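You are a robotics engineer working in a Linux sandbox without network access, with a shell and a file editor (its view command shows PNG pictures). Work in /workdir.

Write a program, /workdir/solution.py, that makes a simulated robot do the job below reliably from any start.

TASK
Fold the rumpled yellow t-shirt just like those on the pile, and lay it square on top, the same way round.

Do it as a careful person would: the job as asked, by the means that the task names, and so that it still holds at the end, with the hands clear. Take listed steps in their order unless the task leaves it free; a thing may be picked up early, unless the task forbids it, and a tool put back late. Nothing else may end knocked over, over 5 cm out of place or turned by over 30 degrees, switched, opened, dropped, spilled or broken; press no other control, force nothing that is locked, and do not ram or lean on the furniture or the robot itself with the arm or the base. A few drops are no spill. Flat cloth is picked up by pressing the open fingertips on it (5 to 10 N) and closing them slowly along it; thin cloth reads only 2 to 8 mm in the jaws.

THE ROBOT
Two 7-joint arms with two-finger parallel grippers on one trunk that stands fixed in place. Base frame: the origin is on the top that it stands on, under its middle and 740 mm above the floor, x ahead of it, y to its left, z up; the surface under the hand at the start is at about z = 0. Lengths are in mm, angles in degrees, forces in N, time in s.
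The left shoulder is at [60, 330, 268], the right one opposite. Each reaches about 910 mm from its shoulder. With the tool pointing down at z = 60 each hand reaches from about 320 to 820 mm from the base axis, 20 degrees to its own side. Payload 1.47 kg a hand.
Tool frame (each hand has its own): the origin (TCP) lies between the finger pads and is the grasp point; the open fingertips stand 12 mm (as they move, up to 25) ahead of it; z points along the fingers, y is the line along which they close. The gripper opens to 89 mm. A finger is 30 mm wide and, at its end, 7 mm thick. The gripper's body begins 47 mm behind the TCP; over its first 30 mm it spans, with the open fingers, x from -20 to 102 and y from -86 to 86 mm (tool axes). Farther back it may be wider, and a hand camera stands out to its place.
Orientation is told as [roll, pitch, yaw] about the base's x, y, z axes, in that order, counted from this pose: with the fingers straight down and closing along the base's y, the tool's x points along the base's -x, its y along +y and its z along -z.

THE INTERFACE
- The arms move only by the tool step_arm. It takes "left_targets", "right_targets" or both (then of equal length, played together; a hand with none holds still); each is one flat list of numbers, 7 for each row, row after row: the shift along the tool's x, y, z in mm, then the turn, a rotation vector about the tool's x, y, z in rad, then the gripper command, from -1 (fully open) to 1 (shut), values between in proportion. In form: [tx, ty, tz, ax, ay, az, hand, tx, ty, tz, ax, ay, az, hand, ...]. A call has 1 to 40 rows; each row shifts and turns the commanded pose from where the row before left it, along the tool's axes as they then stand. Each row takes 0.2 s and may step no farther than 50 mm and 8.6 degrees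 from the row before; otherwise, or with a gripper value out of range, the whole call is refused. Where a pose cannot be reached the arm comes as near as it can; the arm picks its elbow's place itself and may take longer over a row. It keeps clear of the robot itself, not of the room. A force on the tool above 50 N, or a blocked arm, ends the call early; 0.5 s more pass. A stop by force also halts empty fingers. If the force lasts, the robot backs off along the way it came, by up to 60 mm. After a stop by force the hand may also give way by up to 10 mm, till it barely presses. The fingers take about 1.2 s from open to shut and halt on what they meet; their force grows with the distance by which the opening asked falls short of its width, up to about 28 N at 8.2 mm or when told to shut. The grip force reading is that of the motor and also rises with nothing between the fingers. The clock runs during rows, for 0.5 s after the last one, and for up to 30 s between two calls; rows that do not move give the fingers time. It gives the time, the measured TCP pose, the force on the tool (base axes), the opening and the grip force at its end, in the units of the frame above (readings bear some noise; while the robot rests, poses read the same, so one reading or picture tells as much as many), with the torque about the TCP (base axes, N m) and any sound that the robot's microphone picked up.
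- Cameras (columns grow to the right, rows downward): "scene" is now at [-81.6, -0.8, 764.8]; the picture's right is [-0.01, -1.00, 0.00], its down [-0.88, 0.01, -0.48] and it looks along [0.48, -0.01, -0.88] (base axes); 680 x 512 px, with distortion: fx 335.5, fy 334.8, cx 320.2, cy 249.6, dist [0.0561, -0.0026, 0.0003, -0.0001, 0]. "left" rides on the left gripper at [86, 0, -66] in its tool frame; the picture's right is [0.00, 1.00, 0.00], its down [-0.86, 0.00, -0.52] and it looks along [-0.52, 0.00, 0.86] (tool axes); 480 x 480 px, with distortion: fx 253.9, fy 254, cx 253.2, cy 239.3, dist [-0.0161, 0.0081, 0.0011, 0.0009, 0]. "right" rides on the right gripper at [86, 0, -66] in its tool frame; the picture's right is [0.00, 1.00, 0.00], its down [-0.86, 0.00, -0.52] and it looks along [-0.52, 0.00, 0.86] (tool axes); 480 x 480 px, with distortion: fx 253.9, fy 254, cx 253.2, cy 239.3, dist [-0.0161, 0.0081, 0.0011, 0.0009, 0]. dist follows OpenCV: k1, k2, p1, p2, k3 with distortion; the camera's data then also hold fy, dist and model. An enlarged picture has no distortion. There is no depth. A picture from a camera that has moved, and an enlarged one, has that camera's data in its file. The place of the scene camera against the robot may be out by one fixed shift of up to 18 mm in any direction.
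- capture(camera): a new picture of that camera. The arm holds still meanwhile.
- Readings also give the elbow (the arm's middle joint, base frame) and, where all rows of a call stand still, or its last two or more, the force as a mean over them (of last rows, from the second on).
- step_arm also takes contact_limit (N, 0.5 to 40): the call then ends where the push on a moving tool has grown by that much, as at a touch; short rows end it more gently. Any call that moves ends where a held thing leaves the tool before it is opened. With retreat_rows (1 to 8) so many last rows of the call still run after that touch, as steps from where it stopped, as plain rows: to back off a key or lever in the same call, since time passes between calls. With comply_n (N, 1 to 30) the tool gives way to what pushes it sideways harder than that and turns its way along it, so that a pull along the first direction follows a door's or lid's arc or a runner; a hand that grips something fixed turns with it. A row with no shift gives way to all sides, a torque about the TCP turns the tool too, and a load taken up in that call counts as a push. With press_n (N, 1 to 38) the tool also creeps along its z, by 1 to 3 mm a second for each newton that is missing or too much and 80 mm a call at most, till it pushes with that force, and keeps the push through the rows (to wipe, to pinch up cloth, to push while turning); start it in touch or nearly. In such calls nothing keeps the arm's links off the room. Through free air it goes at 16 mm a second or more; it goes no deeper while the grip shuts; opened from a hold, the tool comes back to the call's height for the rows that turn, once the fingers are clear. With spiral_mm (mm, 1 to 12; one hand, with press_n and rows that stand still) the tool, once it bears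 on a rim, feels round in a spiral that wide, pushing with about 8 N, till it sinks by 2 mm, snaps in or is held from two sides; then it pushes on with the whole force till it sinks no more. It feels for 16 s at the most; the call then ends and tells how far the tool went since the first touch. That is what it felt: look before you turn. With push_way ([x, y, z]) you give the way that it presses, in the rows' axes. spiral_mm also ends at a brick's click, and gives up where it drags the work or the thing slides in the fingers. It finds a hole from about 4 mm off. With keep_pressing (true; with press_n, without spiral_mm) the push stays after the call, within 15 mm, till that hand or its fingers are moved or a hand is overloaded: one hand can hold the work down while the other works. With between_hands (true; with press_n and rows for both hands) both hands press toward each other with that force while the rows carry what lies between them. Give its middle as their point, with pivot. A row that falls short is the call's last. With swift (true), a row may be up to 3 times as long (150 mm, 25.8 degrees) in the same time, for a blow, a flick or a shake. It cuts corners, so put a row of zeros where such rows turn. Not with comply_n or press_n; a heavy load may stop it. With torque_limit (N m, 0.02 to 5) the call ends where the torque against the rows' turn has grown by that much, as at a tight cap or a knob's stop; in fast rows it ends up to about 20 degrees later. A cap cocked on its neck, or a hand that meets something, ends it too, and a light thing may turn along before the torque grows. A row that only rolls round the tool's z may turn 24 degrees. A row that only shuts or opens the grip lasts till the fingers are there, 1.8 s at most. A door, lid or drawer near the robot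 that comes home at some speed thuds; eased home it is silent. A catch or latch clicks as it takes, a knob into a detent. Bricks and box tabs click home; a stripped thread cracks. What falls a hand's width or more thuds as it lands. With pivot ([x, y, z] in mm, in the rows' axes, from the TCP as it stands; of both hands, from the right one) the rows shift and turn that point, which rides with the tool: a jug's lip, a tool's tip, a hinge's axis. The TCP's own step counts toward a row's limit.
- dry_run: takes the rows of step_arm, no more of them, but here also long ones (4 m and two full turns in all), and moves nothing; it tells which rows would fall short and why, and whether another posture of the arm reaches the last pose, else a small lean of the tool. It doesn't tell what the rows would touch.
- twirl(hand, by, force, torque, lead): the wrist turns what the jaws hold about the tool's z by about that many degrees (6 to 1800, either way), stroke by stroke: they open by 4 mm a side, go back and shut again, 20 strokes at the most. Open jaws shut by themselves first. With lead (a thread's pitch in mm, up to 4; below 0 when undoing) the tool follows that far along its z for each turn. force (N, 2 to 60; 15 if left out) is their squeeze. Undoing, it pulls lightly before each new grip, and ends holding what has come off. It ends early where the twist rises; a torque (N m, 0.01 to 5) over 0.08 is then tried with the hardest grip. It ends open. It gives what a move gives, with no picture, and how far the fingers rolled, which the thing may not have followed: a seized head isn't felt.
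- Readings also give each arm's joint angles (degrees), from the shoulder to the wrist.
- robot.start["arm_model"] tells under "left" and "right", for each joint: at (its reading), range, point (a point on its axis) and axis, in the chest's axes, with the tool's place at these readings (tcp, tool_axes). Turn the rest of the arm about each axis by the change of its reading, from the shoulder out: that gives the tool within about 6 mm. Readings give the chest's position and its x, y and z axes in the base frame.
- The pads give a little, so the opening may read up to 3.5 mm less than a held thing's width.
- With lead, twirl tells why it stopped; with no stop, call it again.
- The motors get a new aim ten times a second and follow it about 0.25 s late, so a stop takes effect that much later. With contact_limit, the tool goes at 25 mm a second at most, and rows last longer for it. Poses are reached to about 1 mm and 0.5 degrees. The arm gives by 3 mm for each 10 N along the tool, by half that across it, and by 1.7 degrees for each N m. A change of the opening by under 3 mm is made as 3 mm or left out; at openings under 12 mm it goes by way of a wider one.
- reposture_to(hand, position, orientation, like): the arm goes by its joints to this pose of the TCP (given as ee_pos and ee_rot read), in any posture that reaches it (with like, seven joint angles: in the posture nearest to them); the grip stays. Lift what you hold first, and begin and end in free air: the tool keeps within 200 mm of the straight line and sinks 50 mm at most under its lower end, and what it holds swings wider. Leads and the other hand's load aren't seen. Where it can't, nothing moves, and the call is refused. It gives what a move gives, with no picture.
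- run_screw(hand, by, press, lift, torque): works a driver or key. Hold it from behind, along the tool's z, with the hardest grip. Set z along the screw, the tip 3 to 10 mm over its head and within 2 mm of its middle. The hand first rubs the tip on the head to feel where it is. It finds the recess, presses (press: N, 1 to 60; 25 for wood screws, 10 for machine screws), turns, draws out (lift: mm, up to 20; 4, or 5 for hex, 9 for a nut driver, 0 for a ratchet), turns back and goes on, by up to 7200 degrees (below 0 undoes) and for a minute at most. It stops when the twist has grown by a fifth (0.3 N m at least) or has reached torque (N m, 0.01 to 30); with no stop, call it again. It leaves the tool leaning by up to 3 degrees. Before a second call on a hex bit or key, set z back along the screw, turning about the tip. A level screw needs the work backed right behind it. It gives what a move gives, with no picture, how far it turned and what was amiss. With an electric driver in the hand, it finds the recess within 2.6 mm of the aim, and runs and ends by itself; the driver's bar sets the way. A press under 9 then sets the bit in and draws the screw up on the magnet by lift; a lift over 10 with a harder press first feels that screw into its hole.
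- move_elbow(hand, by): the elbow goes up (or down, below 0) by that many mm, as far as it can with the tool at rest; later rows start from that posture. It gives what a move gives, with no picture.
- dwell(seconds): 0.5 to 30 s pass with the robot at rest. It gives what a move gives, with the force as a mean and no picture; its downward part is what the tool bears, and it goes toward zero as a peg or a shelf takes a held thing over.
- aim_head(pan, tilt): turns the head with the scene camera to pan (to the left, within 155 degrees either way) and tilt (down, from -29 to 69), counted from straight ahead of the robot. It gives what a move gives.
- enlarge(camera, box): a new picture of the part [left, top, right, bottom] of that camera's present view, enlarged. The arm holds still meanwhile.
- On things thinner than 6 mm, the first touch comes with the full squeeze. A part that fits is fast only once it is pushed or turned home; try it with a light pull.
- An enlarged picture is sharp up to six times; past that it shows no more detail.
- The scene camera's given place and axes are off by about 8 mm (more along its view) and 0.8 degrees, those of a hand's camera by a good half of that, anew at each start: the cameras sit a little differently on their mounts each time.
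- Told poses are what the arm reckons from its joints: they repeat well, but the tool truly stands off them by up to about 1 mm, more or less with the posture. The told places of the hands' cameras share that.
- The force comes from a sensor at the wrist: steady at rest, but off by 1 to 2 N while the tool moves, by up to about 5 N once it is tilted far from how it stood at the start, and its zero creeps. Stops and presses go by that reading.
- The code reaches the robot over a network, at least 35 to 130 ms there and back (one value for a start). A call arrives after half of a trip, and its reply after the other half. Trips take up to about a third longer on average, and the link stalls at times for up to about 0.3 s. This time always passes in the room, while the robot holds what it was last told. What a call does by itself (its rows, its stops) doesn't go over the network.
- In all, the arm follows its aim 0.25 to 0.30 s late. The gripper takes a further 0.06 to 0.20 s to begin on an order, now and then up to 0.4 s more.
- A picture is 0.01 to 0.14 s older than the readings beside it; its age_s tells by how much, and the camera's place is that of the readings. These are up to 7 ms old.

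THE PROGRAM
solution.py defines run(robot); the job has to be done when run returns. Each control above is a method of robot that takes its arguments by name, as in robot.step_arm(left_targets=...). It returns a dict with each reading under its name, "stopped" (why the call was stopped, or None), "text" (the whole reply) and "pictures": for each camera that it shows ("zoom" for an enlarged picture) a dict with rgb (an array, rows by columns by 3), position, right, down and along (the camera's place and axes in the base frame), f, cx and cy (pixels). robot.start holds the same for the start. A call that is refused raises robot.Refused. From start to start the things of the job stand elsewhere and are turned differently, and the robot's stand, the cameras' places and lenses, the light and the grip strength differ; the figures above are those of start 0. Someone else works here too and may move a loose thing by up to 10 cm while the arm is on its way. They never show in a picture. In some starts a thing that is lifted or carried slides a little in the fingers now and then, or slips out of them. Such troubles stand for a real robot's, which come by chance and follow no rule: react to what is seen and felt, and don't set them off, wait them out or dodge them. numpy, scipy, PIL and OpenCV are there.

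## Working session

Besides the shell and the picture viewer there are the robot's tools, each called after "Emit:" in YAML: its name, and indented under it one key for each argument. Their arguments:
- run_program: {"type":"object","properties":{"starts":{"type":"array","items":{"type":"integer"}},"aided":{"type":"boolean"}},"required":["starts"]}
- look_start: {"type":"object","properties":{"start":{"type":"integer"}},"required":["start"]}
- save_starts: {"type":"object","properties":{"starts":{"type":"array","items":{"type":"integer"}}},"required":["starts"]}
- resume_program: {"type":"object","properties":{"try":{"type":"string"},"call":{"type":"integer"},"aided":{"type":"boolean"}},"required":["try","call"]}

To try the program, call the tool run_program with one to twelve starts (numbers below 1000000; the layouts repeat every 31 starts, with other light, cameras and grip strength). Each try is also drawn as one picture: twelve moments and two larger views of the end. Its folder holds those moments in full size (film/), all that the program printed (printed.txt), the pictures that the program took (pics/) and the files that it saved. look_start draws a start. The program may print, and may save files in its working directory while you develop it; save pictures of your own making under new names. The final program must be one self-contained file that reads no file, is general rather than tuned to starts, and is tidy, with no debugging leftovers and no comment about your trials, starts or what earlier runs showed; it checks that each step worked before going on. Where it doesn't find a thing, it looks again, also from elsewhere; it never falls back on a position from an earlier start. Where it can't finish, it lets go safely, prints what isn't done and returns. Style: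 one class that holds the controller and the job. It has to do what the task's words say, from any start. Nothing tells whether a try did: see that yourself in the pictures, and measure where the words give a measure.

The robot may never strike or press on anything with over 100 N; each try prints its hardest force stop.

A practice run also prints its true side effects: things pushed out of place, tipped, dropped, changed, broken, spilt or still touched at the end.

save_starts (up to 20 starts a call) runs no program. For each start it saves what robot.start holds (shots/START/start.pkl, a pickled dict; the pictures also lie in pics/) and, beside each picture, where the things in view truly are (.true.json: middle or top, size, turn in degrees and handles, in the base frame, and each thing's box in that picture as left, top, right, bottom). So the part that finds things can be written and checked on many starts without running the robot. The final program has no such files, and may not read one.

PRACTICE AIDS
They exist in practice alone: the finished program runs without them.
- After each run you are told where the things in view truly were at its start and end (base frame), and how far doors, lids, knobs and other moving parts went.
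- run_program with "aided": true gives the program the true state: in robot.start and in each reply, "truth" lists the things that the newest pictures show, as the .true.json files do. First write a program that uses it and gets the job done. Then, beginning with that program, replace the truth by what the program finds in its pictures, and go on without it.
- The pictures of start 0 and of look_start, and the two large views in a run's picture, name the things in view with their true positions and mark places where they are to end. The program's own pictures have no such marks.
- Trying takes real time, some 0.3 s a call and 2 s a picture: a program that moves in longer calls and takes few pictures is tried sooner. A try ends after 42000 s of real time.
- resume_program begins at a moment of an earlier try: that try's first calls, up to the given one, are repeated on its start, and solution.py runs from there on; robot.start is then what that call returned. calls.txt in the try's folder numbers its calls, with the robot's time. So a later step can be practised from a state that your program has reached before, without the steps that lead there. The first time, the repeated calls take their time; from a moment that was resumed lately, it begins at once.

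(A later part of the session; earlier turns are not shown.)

```bash
cd /workdir/dev; cat job.py
```

```text
    def edges(self, cloth, shirt, stations):
        """The cloth's edges at each distance from the hem: the left one under 1, the right one under -1."""
        across = np.arange(-300, 301.0)
        points = np.stack(np.meshgrid(stations, across, indexing="ij"), -1)
        inside = self.lookup(cloth, placed(points, shirt[:2], shirt[2])) > 0.5
        return {1: across[::-1][inside[:, ::-1].argmax(1)], -1: across[inside.argmax(1)]}

    def hem_corner(self, cloth, shirt, side):
        """The tip and direction of the cloth's corner at one end of the hem."""
        points = local(self.outline(cloth), shirt[:2], shirt[2])
        score = points @ unit(135 * side) - 2 * np.maximum(length(points - SHIRT_SIDE[0] * side) - 70, 0)
        return placed(points[score > score.max() - 3].mean(0), shirt[:2], shirt[2]), shirt[2] + 135 * side

    def look(self, around):
        """Masks of the shirt and its daisy, from an enlarged picture that takes in the given points of the table."""
        picture = self.zoom(at_height(self.hull(around)[:, None] + 90 * unit(np.arange(0, 360, 45)), 0.0))
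        cloth, daisy = self.see_shirt(picture)
        self.note("look", picture)
        if cloth.sum() * CELL ** 2 < 12000:
            raise Lost("the shirt is not where it was laid")
        return cloth, daisy

    def search(self, find):
        """What find(picture) gives; where that is None, it is tried with the head and the empty hands turned aside."""
        found = find(self.capture())
        if found is None:
            for pan, y in ((-25, 160), (25, 160), (0, 560)):
                self.move({hand: self.goal(hand, [340, y * SIDE[hand]]) for hand in HANDS}, 80)
                found = find(self.aim(pan))
                if found is not None:
                    break
            self.park()
            self.aim(0)
        return found

    def locate_shirt(self):
        """The mask of the shirt, wherever on the table it lies, or None."""
        def find(picture):
            cloth, _ = self.see_shirt(picture)
            return self.look(self.grid[cloth])[0] if cloth.sum() * CELL ** 2 > 14000 else None

        return self.search(find)

    def see_pile(self, picture):
        rough = self.find_pile(picture, PILE_TOP)
        if rough is None:
            return None
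        picture = self.zoom(at_height(rough[:2] + 200 * unit(np.arange(0, 360, 45)), PILE_TOP))
        self.note("pile picture", picture)
        return self.find_pile(picture, PILE_TOP)

    def locate_pile(self):
        """Find the pile, also after it has been moved, and map the room round it."""
        pile = self.search(self.see_pile)
        if pile is None:
            raise GiveUp("the pile is not in sight") if self.pile is None else Lost("the pile is covered")
        self.pile = pile
        self.map_room()

    def watch_pile(self):
        """Follow the pile if someone has moved it."""
        picture = self.capture()
        rough = self.find_pile(picture, PILE_TOP)
        if rough is not None and length(rough[:2] - self.pile[:2]) > 25:
            pile = self.see_pile(picture)
            if pile is not None:
                self.pile = pile
                self.map_room()

    # -------------------------------------------------------------- planning
    # A frame is [x, y, direction]. Cloth that is laid out trails from the frame's origin along its
    # direction. Its way is 1 if the left hand is on the frame's left, else -1.

    def map_room(self):
        """Maps of how much room there is for cloth and for each hand, on the table and high above it."""
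        self.from_pile = -self.inside_by(self.fill(placed(FOLDED_OUTLINE * PILE_SIZE, self.pile[:2], self.pile[2])))
        from_post = length(self.grid - [30, 0])
        radius = {hand: length(self.grid - SHOULDER[hand]) for hand in HANDS}
        self.clear = np.minimum.reduce([self.from_pile - 20, from_post - 70, radius["left"] - 80, radius["right"] - 80,
                                        self.grid[..., 0] - 60])
        self.room = np.minimum.reduce([self.clear, self.table + 5, -self.inside_by(self.pile_shadow(4.0, 10))])
        for hand in HANDS:
            self.aloft[hand] = np.minimum.reduce([radius[OTHER[hand]] - 210, from_post - 135, radius[hand] - 165,
                                                  0.6 * (790 - radius[hand]), self.grid[..., 0] - 100])
            self.ease[hand] = np.minimum.reduce([self.aloft[hand], self.from_pile - 55, self.table - 15])
        self.way = min((1, -1), key=lambda way: max(
            length(placed([0, 50 * way * SIDE[hand]], self.pile[:2], self.pile[2]) - SHOULDER[hand]) for hand in HANDS))
        self.stage = self.place_to_drape(480, 280, 1)

    @staticmethod
    def arms_apart(points):
        """How far apart the arms are, seen from above, with the hands at these points; negative if they cross."""
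        gaps, crossed = [], True
        for hand in HANDS:
            reach = points[hand] - SHOULDER[hand]
            other = local(points[OTHER[hand]], SHOULDER[hand], bearing(reach))
            gaps.append(np.hypot(np.maximum(other[..., 0] - length(reach), 0), other[..., 1]))
            crossed = crossed & (SIDE[hand] * other[..., 1] > 0)
        return np.minimum(*gaps) * np.where(crossed, -1, 1)

    def best_place(self, liked, turns, margins):
        """The frame, facing liked plus one of the turns, that leaves the most room; and what its lack of room costs.

        margins(at, apart) lists the margins. at(map, points) is the map's least value at points of the
        frame, and apart(points) is the room between the arms with each hand at its point.
        """
        origins = self.grid[100:420:6, 160:641:6].reshape(-1, 2)
        best = None
        for turn in turns:
            def at(plan, points):
                cells = np.round((placed(points, origins[:, None], liked + turn) - PLAN_CORNER) / CELL).astype(int)
                return plan[tuple(np.clip(cells[..., i], 0, PLAN_SHAPE[i] - 1) for i in (0, 1))].min(-1)

            def apart(points):
                return self.arms_apart({hand: placed(points[hand], origins, liked + turn) for hand in HANDS}) - 110

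            values = np.array(margins(at, apart))
            cost = (np.maximum(45 - values, 0) ** 2 + 6 * np.minimum(values, 0) ** 2).sum(0)
            cost += 0.01 * origins[:, 1] ** 2 + 0.5 * turn ** 2
            i = np.argmin(cost)
            if best is None or cost[i] < best[1]:
                best = np.r_[origins[i], liked + turn], cost[i], values[:, i]
        self.note("place", best[0], round(best[1]), best[2].round())
        return best[:2]

    def place_to_draw(self, hand):
        """Where one hand can drag the hanging shirt out, from the frame's origin along its direction."""
        from_other = length(self.grid - self.parked(OTHER[hand])[:2]) - 190
        return self.best_place(90 * SIDE[hand], np.arange(-60, 61, 15), lambda at, apart: [
            at(self.room, [[x, y] for x in (-30, 100, 200) for y in (-100, 100)]), at(self.clear, [[300, 0]]) + 25,
            at(self.aloft[hand], [[0, 0]]) - 70, at(self.aloft[hand], [[DRAW, 0]]) - 30, at(from_other, [[0, 0]]),
            at(self.ease[OTHER[hand]], [[40, -60], [40, 60]]) - 30, apart({hand: [DRAW, 0], OTHER[hand]: [60, 0]})])[0]

    def place_to_drape(self, width, drop, way):
        """Where the hands can lay the stretched shirt out and reach its far corners."""
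        side = {hand: way * SIDE[hand] * width / 2 for hand in HANDS}
        return self.best_place(90 - 90 * way, np.arange(-40, 41, 10), lambda at, apart: [
            at(self.room, cover([[0, width / 2], [drop, width / 3], [drop, -width / 3], [0, -width / 2]])),
            *(at(self.ease[hand], [[0, side[hand]]]) - 10 for hand in HANDS),
            *(at(self.ease[hand], [[drop - 20, 0.6 * side[hand]]]) for hand in HANDS),
            *(at(self.aloft[hand], [[drop + 50, side[hand]]]) + 20 for hand in HANDS)])[0]

    def place_to_swap(self, way):
        """Where, and on what bend, the hem can be put down so that either hand reaches either of its corners."""
        def place(liked):
            def margins(at, apart):
                values = [at(self.room, cover([[0, 150], [130, 150], [130, -150], [0, -150]])),
                          at(self.clear, [[SWAP_RUN - 80, y] for y in (-120, 0, 120)]) + 20]
                for x, line, plan in ((14, 90 * way, self.ease), (14, -90 * way, self.ease),
                                      (SWAP_RUN, 90 * way + bend, self.aloft)):
                    points = {hand: [x, 0] + 145 * SIDE[hand] * unit(line) for hand in HANDS}
                    values += [apart(points), *(at(plan[hand], [points[hand]]) for hand in HANDS)]
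                return values

            bend = wrap(90 - liked - 90 * way) / 2
            return *self.best_place(liked, np.arange(-24, 25, 6), margins), bend

        frame, _, bend = min(place(90), place(-90), key=lambda choice: choice[1])
        return frame, bend

    def place_to_fold(self):
        """Where the shirt can be laid flat and folded, its collar the same way as the pile's."""
        def margins(at, apart):
            values = [at(self.room, cover(SHIRT * [1, 0.9])), at(self.room, SHIRT) + 15,
                      at(self.clear, [[470, t] for t in (-170, 0, 170)]) + 25,
                      at(self.clear, [[s, t] for s in CREASE_ENDS for t in (-195, 195)]) + 10]
            for hand in HANDS:
                side = self.way * SIDE[hand]
                values += [at(self.ease[hand], [[14, 145 * side], [210, 57 * side]]),
                           at(self.aloft[hand], [[SHIRT_DROP + 20, 145 * side]]) + 20]
                ends = [{one: [s, SIDE_CREASE * side] for one, s in zip(order, CREASE_ENDS)}
                        for order in (HANDS, HANDS[::-1])]
                values.append(np.maximum(*(np.minimum.reduce([
                    apart(points), *(at(self.ease[one], [[s, t], [s, -0.7 * t]]) for one, (s, t) in points.items())])
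                    for points in ends)))
            return values

        return self.best_place(90 - 90 * self.way, np.arange(-64, 65, 8), margins)[0]

    # -------------------------------------------------------------- handling

    def headings(self, hand, point, direction):
        """The headings at which the jaws close across direction and both fingertips meet the table."""
        arm = bearing(point - SHOULDER[hand])
        lean = length(self.reach_lean(hand, np.r_[point, TIP, 0, 0, 0]))
        slack = np.degrees(np.arcsin(min(1, 5 / max(lean, 1))))
        twists = wrap(direction - arm + np.array([0, 180]))
        twists += np.clip(wrap(2 * twists) / 2, -slack, slack) - wrap(2 * twists) / 2
        return [arm + twist for twist in twists if abs(twist) < TWIST + 12]

    def facing(self, hand, point, direction, start=None):
        """The heading, reached by the shorter turn, at which the held corner points in direction."""
        heading = (self.pose[hand] if start is None else start)[3]
        arm = bearing(np.asarray(point) - SHOULDER[hand])
        return np.clip(heading + wrap(direction - self.outward[hand] - heading), arm - TWIST, arm + TWIST)

    def tip_pose(self, hand, point, height, heading, lean=(0, 0), opening=0):
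        """The pose that brings the fingertips to a point and height."""
        pose = np.r_[point, height + TIP, heading, lean, opening]
        for _ in range(2):
            pose[:3] = np.r_[point, height] - TIP * self.attitude(hand, pose[None])[0].apply([0, 0, 1])
        return pose

    def grip_pose(self, hand, point, heading, lean=(0, 0), level=0):
        """The pose in which the open fingertips stand just over cloth that lies on a level."""
        return self.tip_pose(hand, point, level + 6 + 0.27 * length(lean), heading, lean, PINCH)

    def ranked(self, options):
        """All pairings of the hands' possible paths, as (cost, paths), first those that suit the arms best.

        Each hand's options are (how much it is disliked, path).
        """
        def rated(hand, dislike, path):
            wound = max(abs(self.twist(hand, pose)) for pose in path)
            cost = (dislike + 0.2 * wound + 4 * max(wound - TWIST, 0) + 0.06 * abs(path[0][3] - self.pose[hand][3])
                    + 4 * max(40 - self.lookup(self.aloft[hand], path[0][:2]), 0))
            return cost, path, np.array([self.arm_balls(hand, pose) for pose in path])

        choices = []
        for left, right in itertools.product(*([rated(hand, *option) for option in options.get(hand, [(0, [self.pose[hand]])])]
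                                               for hand in HANDS)):
            gaps = self.clearance(left[2], right[2])
            cost = left[0] + right[0] + max(25 - gaps.min(), 0) + 4 * np.maximum(5 - gaps, 0).sum()
            choices.append((cost, {hand: option[1] for hand, option in zip(HANDS, (left, right)) if hand in options}))
        return sorted(choices, key=lambda choice: choice[0])

    def pinch(self, poses):
        """Set the open fingertips on the cloth, press, and close them slowly along it."""
        paths = {}
        for hand, pose in poses.items():
            hover = pose[2] + 75
            paths[hand] = [self.clear_of_cloth(hand, hover), self.goal(hand, z=hover, start=pose),
                           self.goal(hand, z=pose[2] + 14, start=pose), pose]
        self.travel(paths, [60, 100, 36, 14])
        for _ in range(3):
            rows = {hand: [self.goal(hand, z=self.pose[hand][2] - 0.2 * (i % 2 == 0), opening=share * self.pose[hand][6])
                           for i, share in enumerate((1, 1, 0.8, 0.6, 0.4, 0.2, 0, 0, 0))] for hand in poses}
            if not self.move(rows, press_n=7):
                break
            for hand in poses:
                self.pose[hand][6] = self.reading[hand + "_gripper_width"]
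        for hand in poses:
            self.pose[hand][6] = 0
        if not all(self.holds(hand) for hand in poses):
            raise Lost("a pinch caught nothing")

    def clear_of_cloth(self, hand, z):
        """The pose at which a hand is at least at height z, and no nearer to its arm's base than is safe there."""
        offset = self.pose[hand][:2] - SHOULDER[hand]
        point = SHOULDER[hand] + offset * max(1, 175 / length(offset))
        return self.goal(hand, point, max(z, self.pose[hand][2]))

    def carry(self, paths, steps=46):
        """A move at whose end these hands still have to hold the shirt."""
        self.travel(paths, steps, 35)
        if not all(self.holds(hand) for hand in paths):
            raise Lost("the shirt slipped out of the fingers")

    def release(self, hands=HANDS):
        self.move({hand: self.goal(hand, opening=45) for hand in hands})

    def withdraw(self, opening):
        """Open the leaning hands a little and draw them back along their fingers, so that the fold stays put."""
        rise = {hand: opening / 2 * np.sin(np.radians(length(self.pose[hand][4:6]))) for hand in HANDS}
< truncated lines 266-371 >
...p.r_[middle, z, 90 + wrap(line - 90)]
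        first[3] = 90 + wrap(first[3] - 90)
        stages = []
        for share in (0.33, 0.67, 1):
            x, y, z, line = first + share * (last - first)
            stages.append(self.pair(np.array([x, y]), z, line, width, 0, stages[-1] if stages else None))
        return stages

    def hold_up(self):
        """Lift the shirt by both hands and draw it taut. Returns how far it hangs and the way that lays it face up."""
        middle, line = placed([200, 0], self.stage[:2], self.stage[2]), self.stage[2] + 90
        stages = [{hand: self.clear_of_cloth(hand, 70) for hand in HANDS}]
        stages += self.swing(middle, 520, line, max(self.span() - 15, 230))
        self.carry({hand: [poses[hand] for poses in stages] for hand in HANDS}, [46, 70, 80, 70])
        self.move(self.pair(middle, 520, line, 570), 5, contact_limit=3)
        if not all(self.holds(hand) for hand in HANDS):
            raise Lost("the shirt slipped out of the fingers")
        drop, face_near = self.see_hanging()
        return drop, -1 if face_near else 1

    def lay(self, frame, way, drop, run, splay, bend=0):
        """Drag the hanging shirt down over the table, from run ahead of the frame's origin back to it.

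        The hands start turned by bend, and end with the held corners turned outward by splay.
        """
        width, line = self.span() - 8, frame[2] + 90 * way
        stages = self.swing(placed([run, 0], frame[:2], frame[2]), max(drop + 70, 380), line + bend, width)
        for x, z, share in ((run, drop + 20, 0), (170, 180, 0.6), (35, TIP + 24, 1), (0, TIP + 11, 1)):
            stages.append(self.pair(placed([x, 0], frame[:2], frame[2]), z, line + bend * x / run, width,
                                    way * share * splay, stages[-1]))
        self.carry({hand: [poses[hand] for poses in stages] for hand in HANDS}, [60, 60, 55, 40, 34, 34, 20])

    def drape(self, drop, way):
        """Lay the stretched shirt out. Returns the frame along which it trails."""
        drop = np.clip(drop, 240, 450)
        frame = self.place_to_drape(self.span(), drop - 30, way)
        self.lay(frame, way, drop, drop + 40, 20)
        return frame

    def read_drape(self, frame):
        """The draped shirt's mask, its free tips, its own frame and how well that fits."""
        cloth, _ = self.look(placed([[x, y] for x in (0, 340) for y in (-240, 240)], frame[:2], frame[2]))
        hidden = self.hidden()
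        tips = [tip for tip in self.tips(cloth) if local(tip[0], frame[:2], frame[2])[0] > 90
                and not self.lookup(hidden, tip[0] + 10 * unit(tip[1]))]
        if not tips:
            raise Lost("no corner of the shirt lies free")
        guesses = [np.r_[placed(-corner, tip, a), a] for tip, direction, _ in tips[:6]
                   for _, corner, facing in CORNERS for a in direction - facing + np.arange(-18, 19, 6)]
        shirt, matched = self.match_shirt(cloth, guesses, (frame[:2], frame[2] + 180))
        self.note("match", shirt.round(), round(matched), local(shirt[:2], frame[:2], frame[2]).round())
        return cloth, tips, shirt, matched

    @staticmethod
    def hem_is_free(frame, shirt, matched):
        """Whether the matched shirt lies with its hem at the free end of the drape."""
        return matched > 330 and abs(wrap(shirt[2] - frame[2] - 180)) < 32

    def take_diagonal(self, hand):
        """Change grips until the hands hold corners that lie far apart. Returns how far the shirt hangs."""
        for _ in range(4):
            self.draw_out(hand)
            drop, _ = self.hold_up()
            if self.span() > 478:
                return drop
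            self.release([hand])
            self.park([hand])
            hand = OTHER[hand]
        raise Lost("the shirt does not come loose")

    def take_sleeves_and_hem(self, drop):
        """From a hold across the shirt's diagonal go on to both sleeves, and from those to the hem's corners."""
        frame = self.drape(drop, 1)
        cloth, tips, shirt, matched = self.read_drape(frame)
        if self.hem_is_free(frame, shirt, matched):
            self.release()
        else:
            sleeves = placed([corner for kind, corner, _ in CORNERS if kind == "sleeve"], shirt[:2], shirt[2])
            tip, direction, _ = max(tips, key=lambda tip: local(tip[0], frame[:2], frame[2])[0] - 0.7 * tip[2]
                                    + 60 * (matched > 330 and length(sleeves - tip[0]).min() < 30))
            hand = min(HANDS, key=lambda hand: length(tip - self.pose[hand][:2]))
            self.release([hand])
            self.take_corners({hand: (tip, direction)})
            frame = self.drape(*self.hold_up())
            self.release()
            self.park()
            self.watch_pile()
            cloth, _, shirt, matched = self.read_drape(frame)
            if not self.hem_is_free(frame, shirt, matched):
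                raise Lost("the shirt's hem did not come free")
        self.take_hem(cloth, shirt, 1 if abs(wrap(shirt[2])) < 90 else -1)

    def lay_by_hem(self, frame, way, run, bend=0):
        """Lay the shirt out by its hem and let go. Returns its mask and that of its daisy."""
        self.lay(np.r_[placed([14, 0], frame[:2], frame[2]), frame[2]], way, SHIRT_DROP, run, 40, bend)
        self.release()
        self.park()
        self.watch_pile()
        return self.look(placed(SHIRT, frame[:2], frame[2]))

    def flat_frame(self, cloth, daisy, frame):
        """The frame of the shirt that was laid at frame, and whether it lies flat with its face up."""
        guesses = [np.r_[placed([x, y], frame[:2], frame[2]), frame[2] + a]
                   for x in (-20, 0, 20) for y in (-20, 0, 20) for a in (-5, 0, 5)]
        shirt, matched = self.match_shirt(cloth, guesses)
        trunk = [[s, t] for s in range(12, 400, 12) for t in range(-110, 111, 10)]
        covered = self.lookup(cloth, placed(trunk, shirt[:2], shirt[2])).mean()
        shown = (length(local(self.grid[daisy], shirt[:2], shirt[2]) - DAISY) < 70).sum() * CELL ** 2
        self.note("flat", shirt.round(), round(matched), round(covered, 3), shown,
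                  local(self.grid[daisy], shirt[:2], shirt[2]).mean(0).round() if shown else "")
        return shirt, covered > 0.96 and matched > 520 and shown > 6000

    def spread(self, hand):
        """Get the shirt, held by one hand, to lie flat with its face up. Returns its frame."""
        self.take_sleeves_and_hem(self.take_diagonal(hand))
        for _ in range(4):
            drop, way = self.hold_up()
            if not (235 < self.span() < 360 and drop > 370):
                raise Lost("the hands do not hold the hem's corners")
            if way == self.way:
                frame = self.place_to_fold()
                cloth, daisy = self.lay_by_hem(frame, way, SHIRT_DROP + 15)
                shirt, flat = self.flat_frame(cloth, daisy, frame)
                if flat:
                    return shirt
            else:
                frame, bend = self.place_to_swap(way)
                cloth, _ = self.lay_by_hem(frame, way, SWAP_RUN, bend)
            self.take_hem(cloth, frame, self.way)
        raise Lost("the shirt does not lie flat")

    # --------------------------------------------------------------- folding

    def tuck_side(self, shirt, side, crease, overshoot):
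        """Lift one side by the ends of its crease, swing it under and lay the crease back. Returns the mask."""
        inward = -unit(shirt[2] + 90 * side)
        ends = placed(np.c_[CREASE_ENDS, crease], shirt[:2], shirt[2])
        arc = ((30, 30, 0), (157, 157, 0), (70 - overshoot, 58, 0.5), (14 - overshoot, 14, 1))
        choices = []
        for order in (HANDS, HANDS[::-1]):
            options = {}
            for hand, point, stretch in zip(order, ends, (-4, 4)):
                taut = point + stretch * unit(shirt[2])
                options[hand] = [(45 - lean, [self.grip_pose(hand, point, heading)] + [
                    self.tip_pose(hand, taut + x * inward, z, heading, share * lean * inward) for x, z, share in arc])
                    for heading in self.headings(hand, point, shirt[2]) for lean in (45, 33, 20)]
            choices += self.ranked(options)[:1]
        cost, paths = min(choices, key=lambda choice: choice[0])
        self.note("tuck", side, round(cost))
        self.pinch({hand: path[0] for hand, path in paths.items()})
        self.carry({hand: path[1:] for hand, path in paths.items()}, [30, 30, 22, 22])
        self.withdraw(24)
        return self.look(placed(SHIRT, shirt[:2], shirt[2]))[0]

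    def folded_edge(self, cloth, shirt, side):
        """Where a folded side runs at the two ends of its crease."""
        stations = np.arange(30.0, 391, 20)
        edge = self.edges(cloth, shirt, stations)[side]
        line = np.polyfit(stations, edge, 1)
        self.note("edge", side, edge, np.polyval(line, CREASE_ENDS).round())
        if np.abs(edge - np.polyval(line, stations)).max() > 16 or np.abs(side * edge - 92).max() > 36:
            raise Lost("a side did not go under")
        return np.polyval(line, CREASE_ENDS)

    def tuck_sides(self, shirt):
        """Fold both sides under. Returns the mask of the strip that is left."""
        cloth = self.tuck_side(shirt, 1, [SIDE_CREASE] * 2, 14)
        return self.tuck_side(shirt, -1, self.folded_edge(cloth, shirt, 1) - 2 * SIDE_CREASE, 4)

    def measure_strip(self, cloth, shirt):
        """The frame of the strip at its cross crease, and its width."""
        left, right = (self.folded_edge(cloth, shirt, side) for side in (1, -1))
        hem, collar = placed(np.c_[CREASE_ENDS, (left + right) / 2], shirt[:2], shirt[2])
        direction = shirt[2] + wrap(bearing(collar - hem) - shirt[2])
        first, last = np.percentile(local(self.grid[cloth], hem, direction)[:, 0], [0.5, 99.95])
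        self.note("strip", direction.round(1), round(first), round(last), (left - right).round())
        if np.abs(left - right - 180).max() > 28 or abs(last - first - 440) > 35:
            raise Lost("the folded sides did not leave an even strip")
        return np.r_[placed([last - CROSS_CREASE, 0], hem, direction), direction], (left - right).mean()

    def stack_paths(self, hand, strip, width):
        """The options for a hand to lift the strip by its cross crease and draw it, doubled, onto the pile."""
        side = self.way * SIDE[hand]
        across = side * (width / 2 - CROSS_GRIP)
        top, end = self.pile[3], 29 - CROSS_CREASE / 2
        turn = wrap(self.pile[2] - strip[2])
        above = np.r_[placed([end + 191, 0], self.pile[:2], self.pile[2]), strip[2] + turn]
        stages = [(strip, 0, 50, 0), (strip, 0, top + 250, 0)]
        stages += [(strip + share * (above - strip), 0, top + 255, 0) for share in (0.33, 0.67, 1)]
        stages += [(above, x, top + z, lean) for x, z, lean in ((0, 225, 0), (-15, 190, 0), (-135, 66, 0.5), (-191, 20, 1))]
        point = placed([0, across], strip[:2], strip[2])
        options = []
        for heading, spread, last in itertools.product(self.headings(hand, point, strip[2] + 90), (18, 27),
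                                                       (40, 25, 10, -5, -20, -35)):
            path = [self.grip_pose(hand, point, heading, placed([0, -side * spread], 0, strip[2]))]
            for frame, x, z, lean in stages:
                path.append(self.tip_pose(hand, placed([x, across + 2 * side], frame[:2], frame[2]), z,
                                          heading + frame[2] - strip[2], placed([lean * last, -side * spread], 0, frame[2])))
            options.append((2 * spread - last, path))
        return options

    def reaches(self, paths):
        """Whether a dry run finds the paths free."""
        rows = {hand: np.array([self.goal(hand, z=path[0][2] + 75, start=path[0]), *path]) for hand, path in paths.items()}
        text = self.robot.dry_run(**{hand + "_targets": self.targets(hand, poses) for hand, poses in rows.items()})["text"]
        self.note("dry", text)
        return "short by" not in text

    def stack(self, strip, width):
        """Fold the strip in half by lifting it at its middle, and lay it on the pile."""
        self.locate_pile()
        choices = self.ranked({hand: self.stack_paths(hand, strip, width) for hand in HANDS})
        cost, paths = next((choice for choice in choices[:20] if self.reaches(choice[1])), choices[0])
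        self.note("stack", round(cost), {hand: path[-1].round().tolist() for hand, path in paths.items()})
        self.pinch({hand: path[0] for hand, path in paths.items()})
        self.over_pile = True
        self.carry({hand: path[1:6] for hand, path in paths.items()}, [30, 40, 36, 36, 30])
        self.note("carried")
        self.carry({hand: path[6:] for hand, path in paths.items()}, [20, 24, 26, 20])
        self.withdraw(30)

    def check_stack(self):
        """See that the shirt's daisy lies over the pile's, and that no cloth sticks out."""
        picture = self.zoom(at_height(self.pile[:2] + 230 * unit(np.arange(0, 360, 45)), PILE_TOP))
        self.note("pile picture", picture)
        top = self.pile + [0, 0, 0, FOLDED_HEIGHT]
        yellow, white, heart = self.colours(self.plan_view(picture, top[3]))
        offsets = [local(daisy, top[:2], top[2]) + [DAISY_OFFSET, 0] for daisy in self.find_daisies(white, heart)]
        beyond = -self.inside_by(self.fill(self.pile_outline(top)))
        cloth = self.largest(self.despeckled(yellow) & ~self.hidden(top[3]))
        self.note("laid", np.round(offsets), [(d, (cloth & (beyond > d)).sum() * CELL ** 2) for d in (10, 15, 20, 25, 30)])
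        if not offsets or np.abs(offsets).max(1).min() > 35:
            raise Lost("the shirt does not lie square on the pile")
        if (cloth & (beyond > 30)).sum() * CELL ** 2 > 100:
            raise Lost("cloth sticks out of the pile")

    # ------------------------------------------------------------------- job

    def prepare(self):
        for hand in HANDS:
            self.set_posture(hand)
        self.aim(0)
        self.calibrate()
        self.park()
        self.find_table(self.capture())
        self.locate_pile()

    def work(self):
        self.prepare()
        for _ in range(ATTEMPTS):
            try:
                shirt = self.spread(self.take_tip())
                self.stack(*self.measure_strip(self.tuck_sides(shirt), shirt))
                self.check_stack()
                return
            except Lost as trouble:
                print(f"Starting over: {trouble}.")
                self.put_down()
            if self.reading["clock"] > LAST_START:
                break
        raise GiveUp("it could not be folded neatly")

    def run(self):
        try:
            self.work()
        except (GiveUp, self.robot.Refused) as reason:
            print(f"The shirt is not folded on the pile: {reason}.")
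            if any(self.holds(hand) for hand in self.pose):
                self.put_down()
```

```bash
cd /workdir/dev; cat log.py exp.py; cat mkres.py pics.py ld.py ed.py
```

```text
import time,builtins,pickle
_log=open('log.txt','w')
def print(*a,**k):
    builtins.print(*a,file=_log,**k); _log.flush()
class Timeout(Exception): pass
class Logged(ShirtFolder):
    shots=0
    limit=260
    def note(s,*w):
        if w[0]=='move':
            L=s.reading
            print(f"t={L['clock']} {w[2] or ''} rows={len(next(iter(w[1].values())))} {'STOP '+L['stopped'][:90] if L['stopped'] else ''}")
            bad=False
            for h,p in w[1].items():
                m=length(s.measured(h)[0]-p[-1][:3]); bad|=m>9 and 'contact_limit' not in w[2]
                print('    ',h[0],np.round(p[-1]).astype(int).tolist(),'at',L[h+'_ee_pos'],'miss',round(m,1),'F',L[h+'_wrist_force'],'w',L[h+'_gripper_width'],L[h+'_finger_force'],'q',np.round(L[h+'_joint angles']).astype(int).tolist())
            T=[x for x in L['text'].split('\n') if x and not x.startswith(('left_','right_','clock','chest','head'))]
            if bad or any('short' in x or 'sound' in x or 'heard' in x for x in T): print('   TEXT',' | '.join(T)[:700])
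            if L['clock']>s.limit: raise Timeout()
        elif w[0]=='zoom': print('zoom')
        elif w[0]=='carried':
            p=(s.pose['left']+s.pose['right'])[:2]/2; s.zoom(at_height(p+170*unit(np.arange(0,360,45)),np.array([40,330]*4)))
        elif w[0] in('look','pile picture'):
            s.shots+=1; name=f"{'L' if w[0]=='look' else 'P'}{s.shots:02d}"; print('dump',name); s.dump(name,pic=w[1])
        else: print(*w)
    def check_stack(s):
        try: super().check_stack(); print('CHECK OK')
        except Lost as e: print('CHECK FAILED',e)
    def dump(s,name,**k):
        pickle.dump(dict(k,err=s.camera_error,wood=s.wood,pile=s.pile,pose=dict(s.pose),reading={a:b for a,b in s.reading.items() if a!='pictures'},scene={a:(b if a!='rgb' else b[:,:,:1]*0) for a,b in s.scene.items()},table=s.table.astype('f2')),open(name+'.pkl','wb'))


def run(robot):
    import traceback
    try: Logged(robot).run()
    except Timeout: print('TIMEOUT')
    except Exception: print(traceback.format_exc())
"""usage: mkres.py PKL script.py : builds solution.py for a resume with the state of that dump"""
import sys,pickle,numpy as np
d=pickle.load(open(sys.argv[1],'rb'))
state=f"STATE=dict(err={d['err'].tolist()},wood={d['wood'].tolist()},pile={d['pile'].tolist()})\n"
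boot='''
class Resumed(Logged):
    limit=2000
    def __init__(s,robot):
        st=robot.start; cap=robot.capture(camera='scene'); st.setdefault('pictures',{})['scene']=cap['pictures']['scene']
        super().__init__(robot); s.reading=robot.dwell(seconds=0.5)
        s.camera_error=np.array(STATE['err']); s.pile=np.array(STATE['pile'])
        for h in HANDS: s.adopt(h); s.pose[h][6]=s.reading[h+'_gripper_width'] if s.reading[h+'_gripper_width']>20 else 0
        s.find_table(s.scene); s.wood=np.array(STATE['wood']); s.map_room()
    def cam(s,*hands):
        for h in hands: s.robot.capture(camera=h)
def run(robot):
    import traceback
    try: Exp(robot).script()
    except Exception: print(traceback.format_exc())
'''
src=''.join(open('/workdir/dev/'+f).read() for f in('core.py','job.py','log.py'))+state+boot+open(sys.argv[2]).read()
open('/workdir/solution.py','w').write(src)
import sys,glob
sys.path.insert(0,'/workdir/dev')
from mont import mont
# usage: pics.py RUN starts(comma) slice cols width
run,st,sl,cols,w=sys.argv[1:6]
F=[]
for s in st.split(','):
    f=sorted(glob.glob(f'/workdir/runs/{run}_start{s}/pics/*zoom.png'))
    F+=eval('f['+sl+']') if ':' in sl else [f[i] for i in eval('['+sl+']') if -len(f)<=i<len(f)]
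mont(F,int(cols),int(w))
import pickle,numpy as np,cv2,sys
sys.path.insert(0,'/workdir/dev')
from core import *
class R: pass
def load(f,cls=ShirtFolder):
    d=pickle.load(open(f,'rb')); r=R(); r.start=dict(d['reading'],pictures={'scene':d['scene']})
    s=cls(r); s.camera_error=d['err']; s.wood=d['wood']; s.pile=d['pile']; s.pose=d['pose']; s.table=d['table'].astype(float)
    return s,d
def top(s,pic,c,half=300,z=4,k=1.5,ang=0):
    u,v=np.meshgrid(np.arange(half,-half,-1/k),np.arange(half,-half,-1/k),indexing='ij')
    P=placed(np.stack([u,v],-1),np.array(c,float),ang); im=np.ascontiguousarray(s.resample(pic,at_height(P,z))[...,::-1])
    def px(p):
        q=np.asarray(p,float)[...,:2]-c; return np.round(np.stack([half-q@unit(ang+90),half-q@unit(ang)],-1)*k).astype(int)
    return im,px
def edit(f,*pairs):
    s=open('/workdir/dev/'+f).read()
    for a,b in pairs:
        assert s.count(a)==1,(s.count(a),a)
        s=s.replace(a,b)
    open('/workdir/dev/'+f,'w').write(s)
```

```bash
cd /workdir/dev; sed -n 262,375p job.py
```

```text
    def withdraw(self, opening):
        """Open the leaning hands a little and draw them back along their fingers, so that the fold stays put."""
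        rise = {hand: opening / 2 * np.sin(np.radians(length(self.pose[hand][4:6]))) for hand in HANDS}
        self.move({hand: [self.goal(hand, z=self.pose[hand][2] + share * rise[hand], opening=opening)
                          for share in (0.5, 1, 1.01)] for hand in HANDS})
        back = {hand: self.pose[hand][:3] - 45 * self.command[hand][1].apply([0, 0, 1]) for hand in HANDS}
        self.move({hand: self.goal(hand, back[hand][:2], back[hand][2]) for hand in HANDS}, 20)
        self.park()

    def park(self, hands=HANDS):
        lifted = {hand: self.goal(hand, lean=(0, 0), start=self.clear_of_cloth(hand, min(self.pose[hand][2] + 85, 230)))
                  for hand in hands}
        self.move({hand: [lifted[hand], self.parked(hand)] for hand in hands}, [46, 110])
        for hand in hands:
            joints = self.reading[hand + "_joint angles"]
            if max(abs(joints[0]), abs(joints[2])) > 50 or length(self.pose[hand][:3] - self.parked(hand)[:3]) > 30:
                self.set_posture(hand)

    def put_down(self):
        """Lay whatever is held on the free part of the table and take the hands away."""
        holding = [hand for hand in HANDS if self.holds(hand)]
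        if any(self.pose[hand][2] > 60 for hand in holding):
            idle = [hand for hand in HANDS if hand not in holding]
            if idle:
                self.release(idle)
                self.park(idle)
            width = np.clip(self.span(), 130, 300) if len(holding) == 2 else 0
            self.move({hand: [self.clear_of_cloth(hand, 330)] + [
                self.goal(hand, placed([x, SIDE[hand] * width / 2], self.stage[:2], self.stage[2]), z)
                for x, z in ((260, max(self.pose[hand][2], 330)), (60, 70))] for hand in holding})
        self.release()
        self.park()

    # ------------------------------------------------------------- spreading

    def take_corners(self, corners, level=0):
        """Pinch a corner (tip, direction) with each given hand, so that it can be turned away from the other hand."""
        points = {hand: corners[hand][0] if hand in corners else self.pose[hand][:2] for hand in HANDS}
        options = {}
        for hand, (tip, direction) in corners.items():
            away = bearing(tip - points[OTHER[hand]]) if len(corners) == 2 or self.holds(OTHER[hand]) else direction
            turn = wrap(away - direction) + wrap(90 * SIDE[hand] - away)
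            point = tip - 20 * unit(direction)
            options[hand] = [(lean, [self.grip_pose(hand, point, heading, -lean * unit(direction), level),
                                     self.goal(hand, [450, 150 * SIDE[hand]], 500, heading + turn, (0, 0))])
                             for heading in self.headings(hand, point, direction) for lean in (0, 20)]
        cost, paths = self.ranked(options)[0]
        self.note("take", {hand: np.round(path[0]).tolist() for hand, path in paths.items()}, round(cost))
        for hand, path in paths.items():
            self.outward[hand] = corners[hand][1] - path[0][3]
        self.pinch({hand: path[0] for hand, path in paths.items()})

    def take_hem(self, cloth, shirt, way):
        self.take_corners({hand: self.hem_corner(cloth, shirt, way * SIDE[hand]) for hand in HANDS})

    def take_tip(self):
        """Pinch the sharpest tip of the crumpled shirt. Returns the hand that holds it."""
        self.watch_pile()
        cloth = self.locate_shirt()
        if cloth is None:
            return self.take_off_pile()
        choices = [(angle + 0.5 * max(30 - self.lookup(self.ease[hand], tip), 0) + 0.05 * length(tip - SHOULDER[hand]),
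                    hand, tip, direction) for tip, direction, angle in self.tips(cloth) for hand in HANDS
                   if self.lookup(self.ease[hand], tip) > -45]
        if not choices:
            raise GiveUp("no corner of the shirt is within reach")
        _, hand, tip, direction = min(choices, key=lambda choice: choice[0])
        self.take_corners({hand: (tip, direction)})
        return hand

    def take_off_pile(self):
        """Pinch the shirt where it has been laid on the pile. Returns the hand that holds it."""
        if not self.over_pile:
            raise GiveUp("the shirt is not in sight")
        hand = min(HANDS, key=lambda hand: length(self.pile[:2] - SHOULDER[hand]))
        tip = placed([90, 50 * self.way * SIDE[hand]], self.pile[:2], self.pile[2])
        self.take_corners({hand: (tip, self.pile[2])}, self.pile[3] + FOLDED_HEIGHT + 10)
        return hand

    def draw_out(self, hand):
        """Hang the shirt from one hand, drag its lower end over the table and pinch that with the other."""
        *start, direction = self.place_to_draw(hand)
        top = self.goal(hand, start, 560, self.facing(hand, start, direction), (0, 0))
        self.carry({hand: [self.clear_of_cloth(hand, 240), top]}, 60)
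        self.over_pile = False
        self.carry({hand: [self.goal(hand, placed([x, 0], start, direction), z) for x, z in ((15, 490), (DRAW, 250))]}, 36)
        cloth, _ = self.look(placed([[x, y] for x in (-60, DRAW) for y in (-120, 120)], start, direction))
        tips = self.tips(cloth)
        if not tips:
            raise Lost("the shirt's lower end does not show")
        self.take_corners({OTHER[hand]: min(tips, key=lambda tip: tip[0] @ unit(direction) + 0.3 * tip[2])[:2]})

    def pair(self, middle, z, line, width, splay=0, start=None):
        """Poses of both hands, width apart on a line that runs from the right hand to the left."""
        poses = {}
        for hand in HANDS:
            point, last = middle + SIDE[hand] * width / 2 * unit(line), start and start[hand]
            heading = self.facing(hand, point, line - 90 + SIDE[hand] * (90 + splay), last)
            poses[hand] = self.goal(hand, point, z, heading, (0, 0))
        return poses

    def span(self):
        return length(self.measured("left")[0] - self.measured("right")[0])

    def swing(self, middle, z, line, width):
        """Poses that take both hands, width apart, to a line in three even stages."""
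        left, right = (self.pose[hand][:3] for hand in HANDS)
        first = np.r_[(left + right)[:2] / 2, max(left[2], right[2], 110), bearing(left - right)]
        last = np.r_[middle, z, 90 + wrap(line - 90)]
        first[3] = 90 + wrap(first[3] - 90)
        stages = []
        for share in (0.33, 0.67, 1):
            x, y, z, line = first + share * (last - first)
```

```bash
cd /workdir/dev; sed -n 255,362p core.py; cat mont.py show.py; ls ../runs
```

```text
        try:
            self.reading = self.robot.reposture_to(hand=hand, position=self.parked(hand)[:3].tolist(),
                                                   orientation=[0, 0, 180], like=[0, -31, 0, 129, 0, 82, 0])
        except self.robot.Refused as refusal:
            self.note("refused", refusal)
            self.adopt(hand)
            self.move({hand: self.parked(hand)})
        else:
            self.pose[hand] = self.goal(hand, opening=self.reading[hand + "_gripper_width"], start=self.parked(hand))
            self.adopt(hand)

    @staticmethod
    def twist(hand, pose):
        """How far the wrist is wound from its middle."""
        return pose[3] - bearing(pose[:2] - SHOULDER[hand])

    # --------------------------------------------------------------- cameras

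    def project(self, picture, points, error=None):
        """Where points of the base frame show in a picture of the scene camera."""
        error = self.camera_error if error is None else error
        axes = np.array([picture["right"], picture["down"], picture["along"]], float)
        axes = axes @ Rotation.from_rotvec(error[3:]).as_matrix().T
        seen = (np.asarray(points, float) - picture["position"] - error[:3]) @ axes.T
        depth = np.maximum(seen[..., 2], 1.0)
        x, y = np.clip(seen[..., 0] / depth, -1.8, 1.8), np.clip(seen[..., 1] / depth, -1.8, 1.8)
        if picture.get("dist") is not None:
            k1, k2, p1, p2, k3 = picture["dist"]
            r = x * x + y * y
            gain = 1 + r * (k1 + r * (k2 + r * k3))
            x, y = (x * gain + 2 * p1 * x * y + p2 * (r + 2 * x * x),
                    y * gain + 2 * p2 * x * y + p1 * (r + 2 * y * y))
        return np.stack([picture["f"] * x + picture["cx"], picture.get("fy", picture["f"]) * y + picture["cy"]], -1)

    def resample(self, picture, points):
        pixels = self.project(picture, points).astype(np.float32)
        return cv2.remap(picture["rgb"], pixels[..., 0], pixels[..., 1], cv2.INTER_LINEAR)

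    def capture(self):
        self.scene = self.robot.capture(camera="scene")["pictures"]["scene"]
        return self.scene

    def aim(self, pan):
        self.reading = self.robot.aim_head(pan=pan, tilt=HEAD_TILT)
        return self.capture()

    def zoom(self, points):
        """An enlarged picture that takes in these points."""
        pixels = self.project(self.scene, points).reshape(-1, 2)
        size = np.array(self.scene["rgb"].shape[1::-1])
        low = np.clip(pixels.min(0), 0, size - 60)
        high = np.clip(pixels.max(0), low + 60, size)
        picture = self.robot.enlarge(camera="scene", box=np.r_[low, high].astype(int).tolist())["pictures"]["zoom"]
        self.note("zoom")
        return picture

    def plan_view(self, picture, z=4.0):
        """The picture laid out on the level at height z; rows run along x, columns along y."""
        return self.resample(picture, at_height(self.grid, z))

    def shadow(self, points, z):
        """Where the scene camera sees points against the level at height z."""
        eye = np.asarray(self.scene["position"]) + self.camera_error[:3]
        points = np.asarray(points, float)
        return eye[:2] + (points[..., :2] - eye[:2]) * (eye[2] - z) / (eye[2] - points[..., 2:3])

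    @staticmethod
    def lookup(plan, points):
        cells = (np.asarray(points, float) - PLAN_CORNER) / CELL
        return ndimage.map_coordinates(plan, cells.reshape(-1, 2).T, output=float, order=1,
                                       mode="nearest").reshape(cells.shape[:-1])

    @staticmethod
    def fill(polygon):
        mask = np.zeros(PLAN_SHAPE, np.uint8)
        cells = (np.asarray(polygon) - PLAN_CORNER)[:, ::-1] / CELL
        return cv2.fillPoly(mask, [np.round(cells * 16).astype(np.int32)], 1, shift=4) > 0

    @staticmethod
    def hull(points):
        return cv2.convexHull(np.asarray(points, np.float32))[:, 0].astype(float)

    @staticmethod
    def inside_by(mask):
        """Distance to the edge of a mask, positive inside."""
        inside, outside = (cv2.distanceTransform(m.astype(np.uint8), cv2.DIST_L2, 5) for m in (mask, ~mask))
        return np.clip(CELL * (inside - outside) - np.where(mask, 0.5, -0.5) * CELL, -2000, 2000)

    @staticmethod
    def largest(mask):
        labels, count = ndimage.label(mask)
        return labels == 1 + np.argmax(np.bincount(labels.ravel(), minlength=2)[1:]) if count else mask

    @staticmethod
    def despeckled(mask):
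        return cv2.morphologyEx(mask.astype(np.uint8), cv2.MORPH_OPEN, np.ones((3, 3), np.uint8)) > 0

    def hugged(self, mask, cloth):
        """The part of a mask that lies in the holes and narrow bays of the cloth."""
        return self.despeckled(mask & (self.inside_by(self.inside_by(cloth) > -60) > 52))

    def find_fingertips(self, hand, picture):
        """The pixel at which the end of the shut, black fingers shows, or None."""
        position, turn = self.measured(hand)
        across, ahead = np.meshgrid(np.arange(-75.0, 76), np.arange(-75.0, 76), indexing="ij")
        frame = turn.as_matrix()
        points = position + across[..., None] * frame[:, 0] + (ahead + TIP)[..., None] * frame[:, 2]
        light = np.log(self.resample(picture, points).max(-1).astype(np.float32) + 25)
import sys,glob,cv2,numpy as np,os
def mont(files,cols,w,out='/tmp/a.png'):
    ims=[]
    for f in files:
        im=cv2.imread(f) if isinstance(f,str) else f
        h=int(w*0.755); s=min(w/im.shape[1],h/im.shape[0])
        r=cv2.resize(im,None,fx=s,fy=s,interpolation=cv2.INTER_AREA)
        c=np.zeros((h,w,3),'uint8');c[:r.shape[0],:r.shape[1]]=r[:h,:w]
        if isinstance(f,str):
            p=f.split('/');cv2.putText(c,[x for x in p if 'start' in x][0][4:]+' '+p[-1][:-4],(3,14),0,0.5,(255,255,0),1)
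        ims.append(c)
    while len(ims)%cols: ims.append(ims[0]*0)
    cv2.imwrite(out,np.vstack([np.hstack(ims[i:i+cols]) for i in range(0,len(ims),cols)]))
if __name__=='__main__':
    mont(sys.argv[3:],int(sys.argv[1]),int(sys.argv[2]))
"""show.py RUNDIR cols width [slice]: montage of the pictures that are not plain scene captures"""
import sys,glob;sys.path.insert(0,'/workdir/dev')
from mont import mont
F=[f for f in sorted(glob.glob(f'/workdir/runs/{sys.argv[1]}/pics/*.png')) if 'scene' not in f and '000_' not in f]
mont(eval('F['+(sys.argv[4] if len(sys.argv)>4 else ':')+']'),int(sys.argv[2]),int(sys.argv[3]))
003_start0
004_start11
004_start12
004_start17
004_start3
004_start4
004_start9
005_start4
006_start11
006_start12
006_start13
006_start17
006_start20
006_start24
006_start28
006_start3
006_start30
006_start5
006_start8
006_start9
007_start13
008_start12
009_start13
009_start15
009_start16
009_start18
009_start2
009_start22
009_start23
009_start25
009_start30
009_start4
009_start7
009_start8
010_start30
011_start30
012_start30
013_start30
014_start0
015_start0
016_start125
016_start126
016_start127
016_start129
016_start132
016_start134
016_start140
016_start141
016_start144
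016_start146
016_start150
016_start151
```

```bash
cd /workdir/dev; for s in 132 141 144 125; do echo == $s; grep -E "^(hanging|match|flat|Starting|dump|tuck|strip|TIMEOUT)" ../runs/016_start$s/log.txt | tr '\n' ';' | cut -c1-1800; echo; done; python3 pics.py 016 132 5: 5 400
```

```text
== 132
dump P01;dump L02;dump L03;hanging 460 304.0 0.0;dump L04;hanging 499 332.0 0.0;dump L05;match [ 574.   -9. -182.] 756 [306.  -9.];hanging 311 448.0 0.0;dump L06;hanging 284 446.0 5880.0;dump L07;flat [623.   5. 178.] 374 0.974 6124.0 [281.  -6.];hanging 316 446.0 6588.0;dump L08;flat [620.  -1. 180.] 513 0.97 6144.0 [281.  -3.];hanging 299 432.0 6404.0;dump L09;flat [624.   5. 175.] 636 0.958 6340.0 [276.   0.];Starting over: the shirt does not lie flat.;dump L10;dump L11;hanging 540 300.0 6120.0;dump L12;match [ 185. -148.   40.] 591 [-143. -148.];TIMEOUT;

== 141
dump P01;dump L02;dump L03;hanging 459 292.0 0.0;dump L04;hanging 499 316.0 0.0;dump L05;match [ 588.  -46. -179.] 761 [308.   2.];hanging 311 446.0 0.0;dump L06;hanging 290 398.0 868.0;dump L07;hanging 307 372.0 0.0;dump L08;hanging 316 410.0 5060.0;dump L09;flat [639.  12. 172.] 362 0.97 5404.0 [251.  -1.];Starting over: the shirt does not lie flat.;dump L10;dump L11;hanging 543 290.0 5120.0;dump L12;match [ 128. -203.   36.] 589 [-152. -131.];TIMEOUT;

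== 144
dump P01;dump L02;dump L03;hanging 466 254.0 0.0;dump L04;hanging 497 272.0 3324.0;dump L05;match [263. -87.  50.] 451 [-149. -171.];hanging 427 378.0 0.0;dump L06;match [ 556.   12. -183.] 272 [300.  29.];Starting over: the shirt's hem did not come free.;dump L07;dump L08;hanging 492 324.0 0.0;dump L09;match [545.  -2. 168.] 693 [298. -23.];hanging 310 454.0 4900.0;dump L10;hanging 298 418.0 0.0;dump L11;flat [202.  21.  -4.] 355 0.981 5424.0 [252.   4.];hanging 290 410.0 0.0;dump L12;flat [162.  -3.  -3.] 341 0.908 6396.0 [281.   4.];hanging 299 390.0 0.0;dump L13;flat [170.   9.  -6.] 363 0.949 6416.0 [271.   7.];Starting over: the shirt does not lie flat.;TIMEOUT;

== 125
dump P01;dump L02;dump L03;hanging 456 280.0 472.0;dump L04;hanging 481 232.0 1296.0;dump L05;match [ 381.  107. -168.] 229 [143.  76.];hanging 379 266.0 304.0;dump L06;match [ 373.   50. -157.] 144 [145.  -9.];Starting over: the shirt's hem did not come free.;dump L07;dump L08;hanging 507 244.0 252.0;dump L09;match [-5.  9. 32.] 332 [-186. -147.];hanging 383 432.0 0.0;dump L10;match [456.  57. 199.] 363 [306.  13.];hanging 293 462.0 6500.0;dump L11;hanging 285 404.0 252.0;dump L12;flat [ 192. -223.   52.] 467 0.942 6100.0 [282.   0.];hanging 301 398.0 220.0;dump L13;flat [ 186. -228.   49.] 438 0.914 6584.0 [286.  -1.];TIMEOUT;
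```

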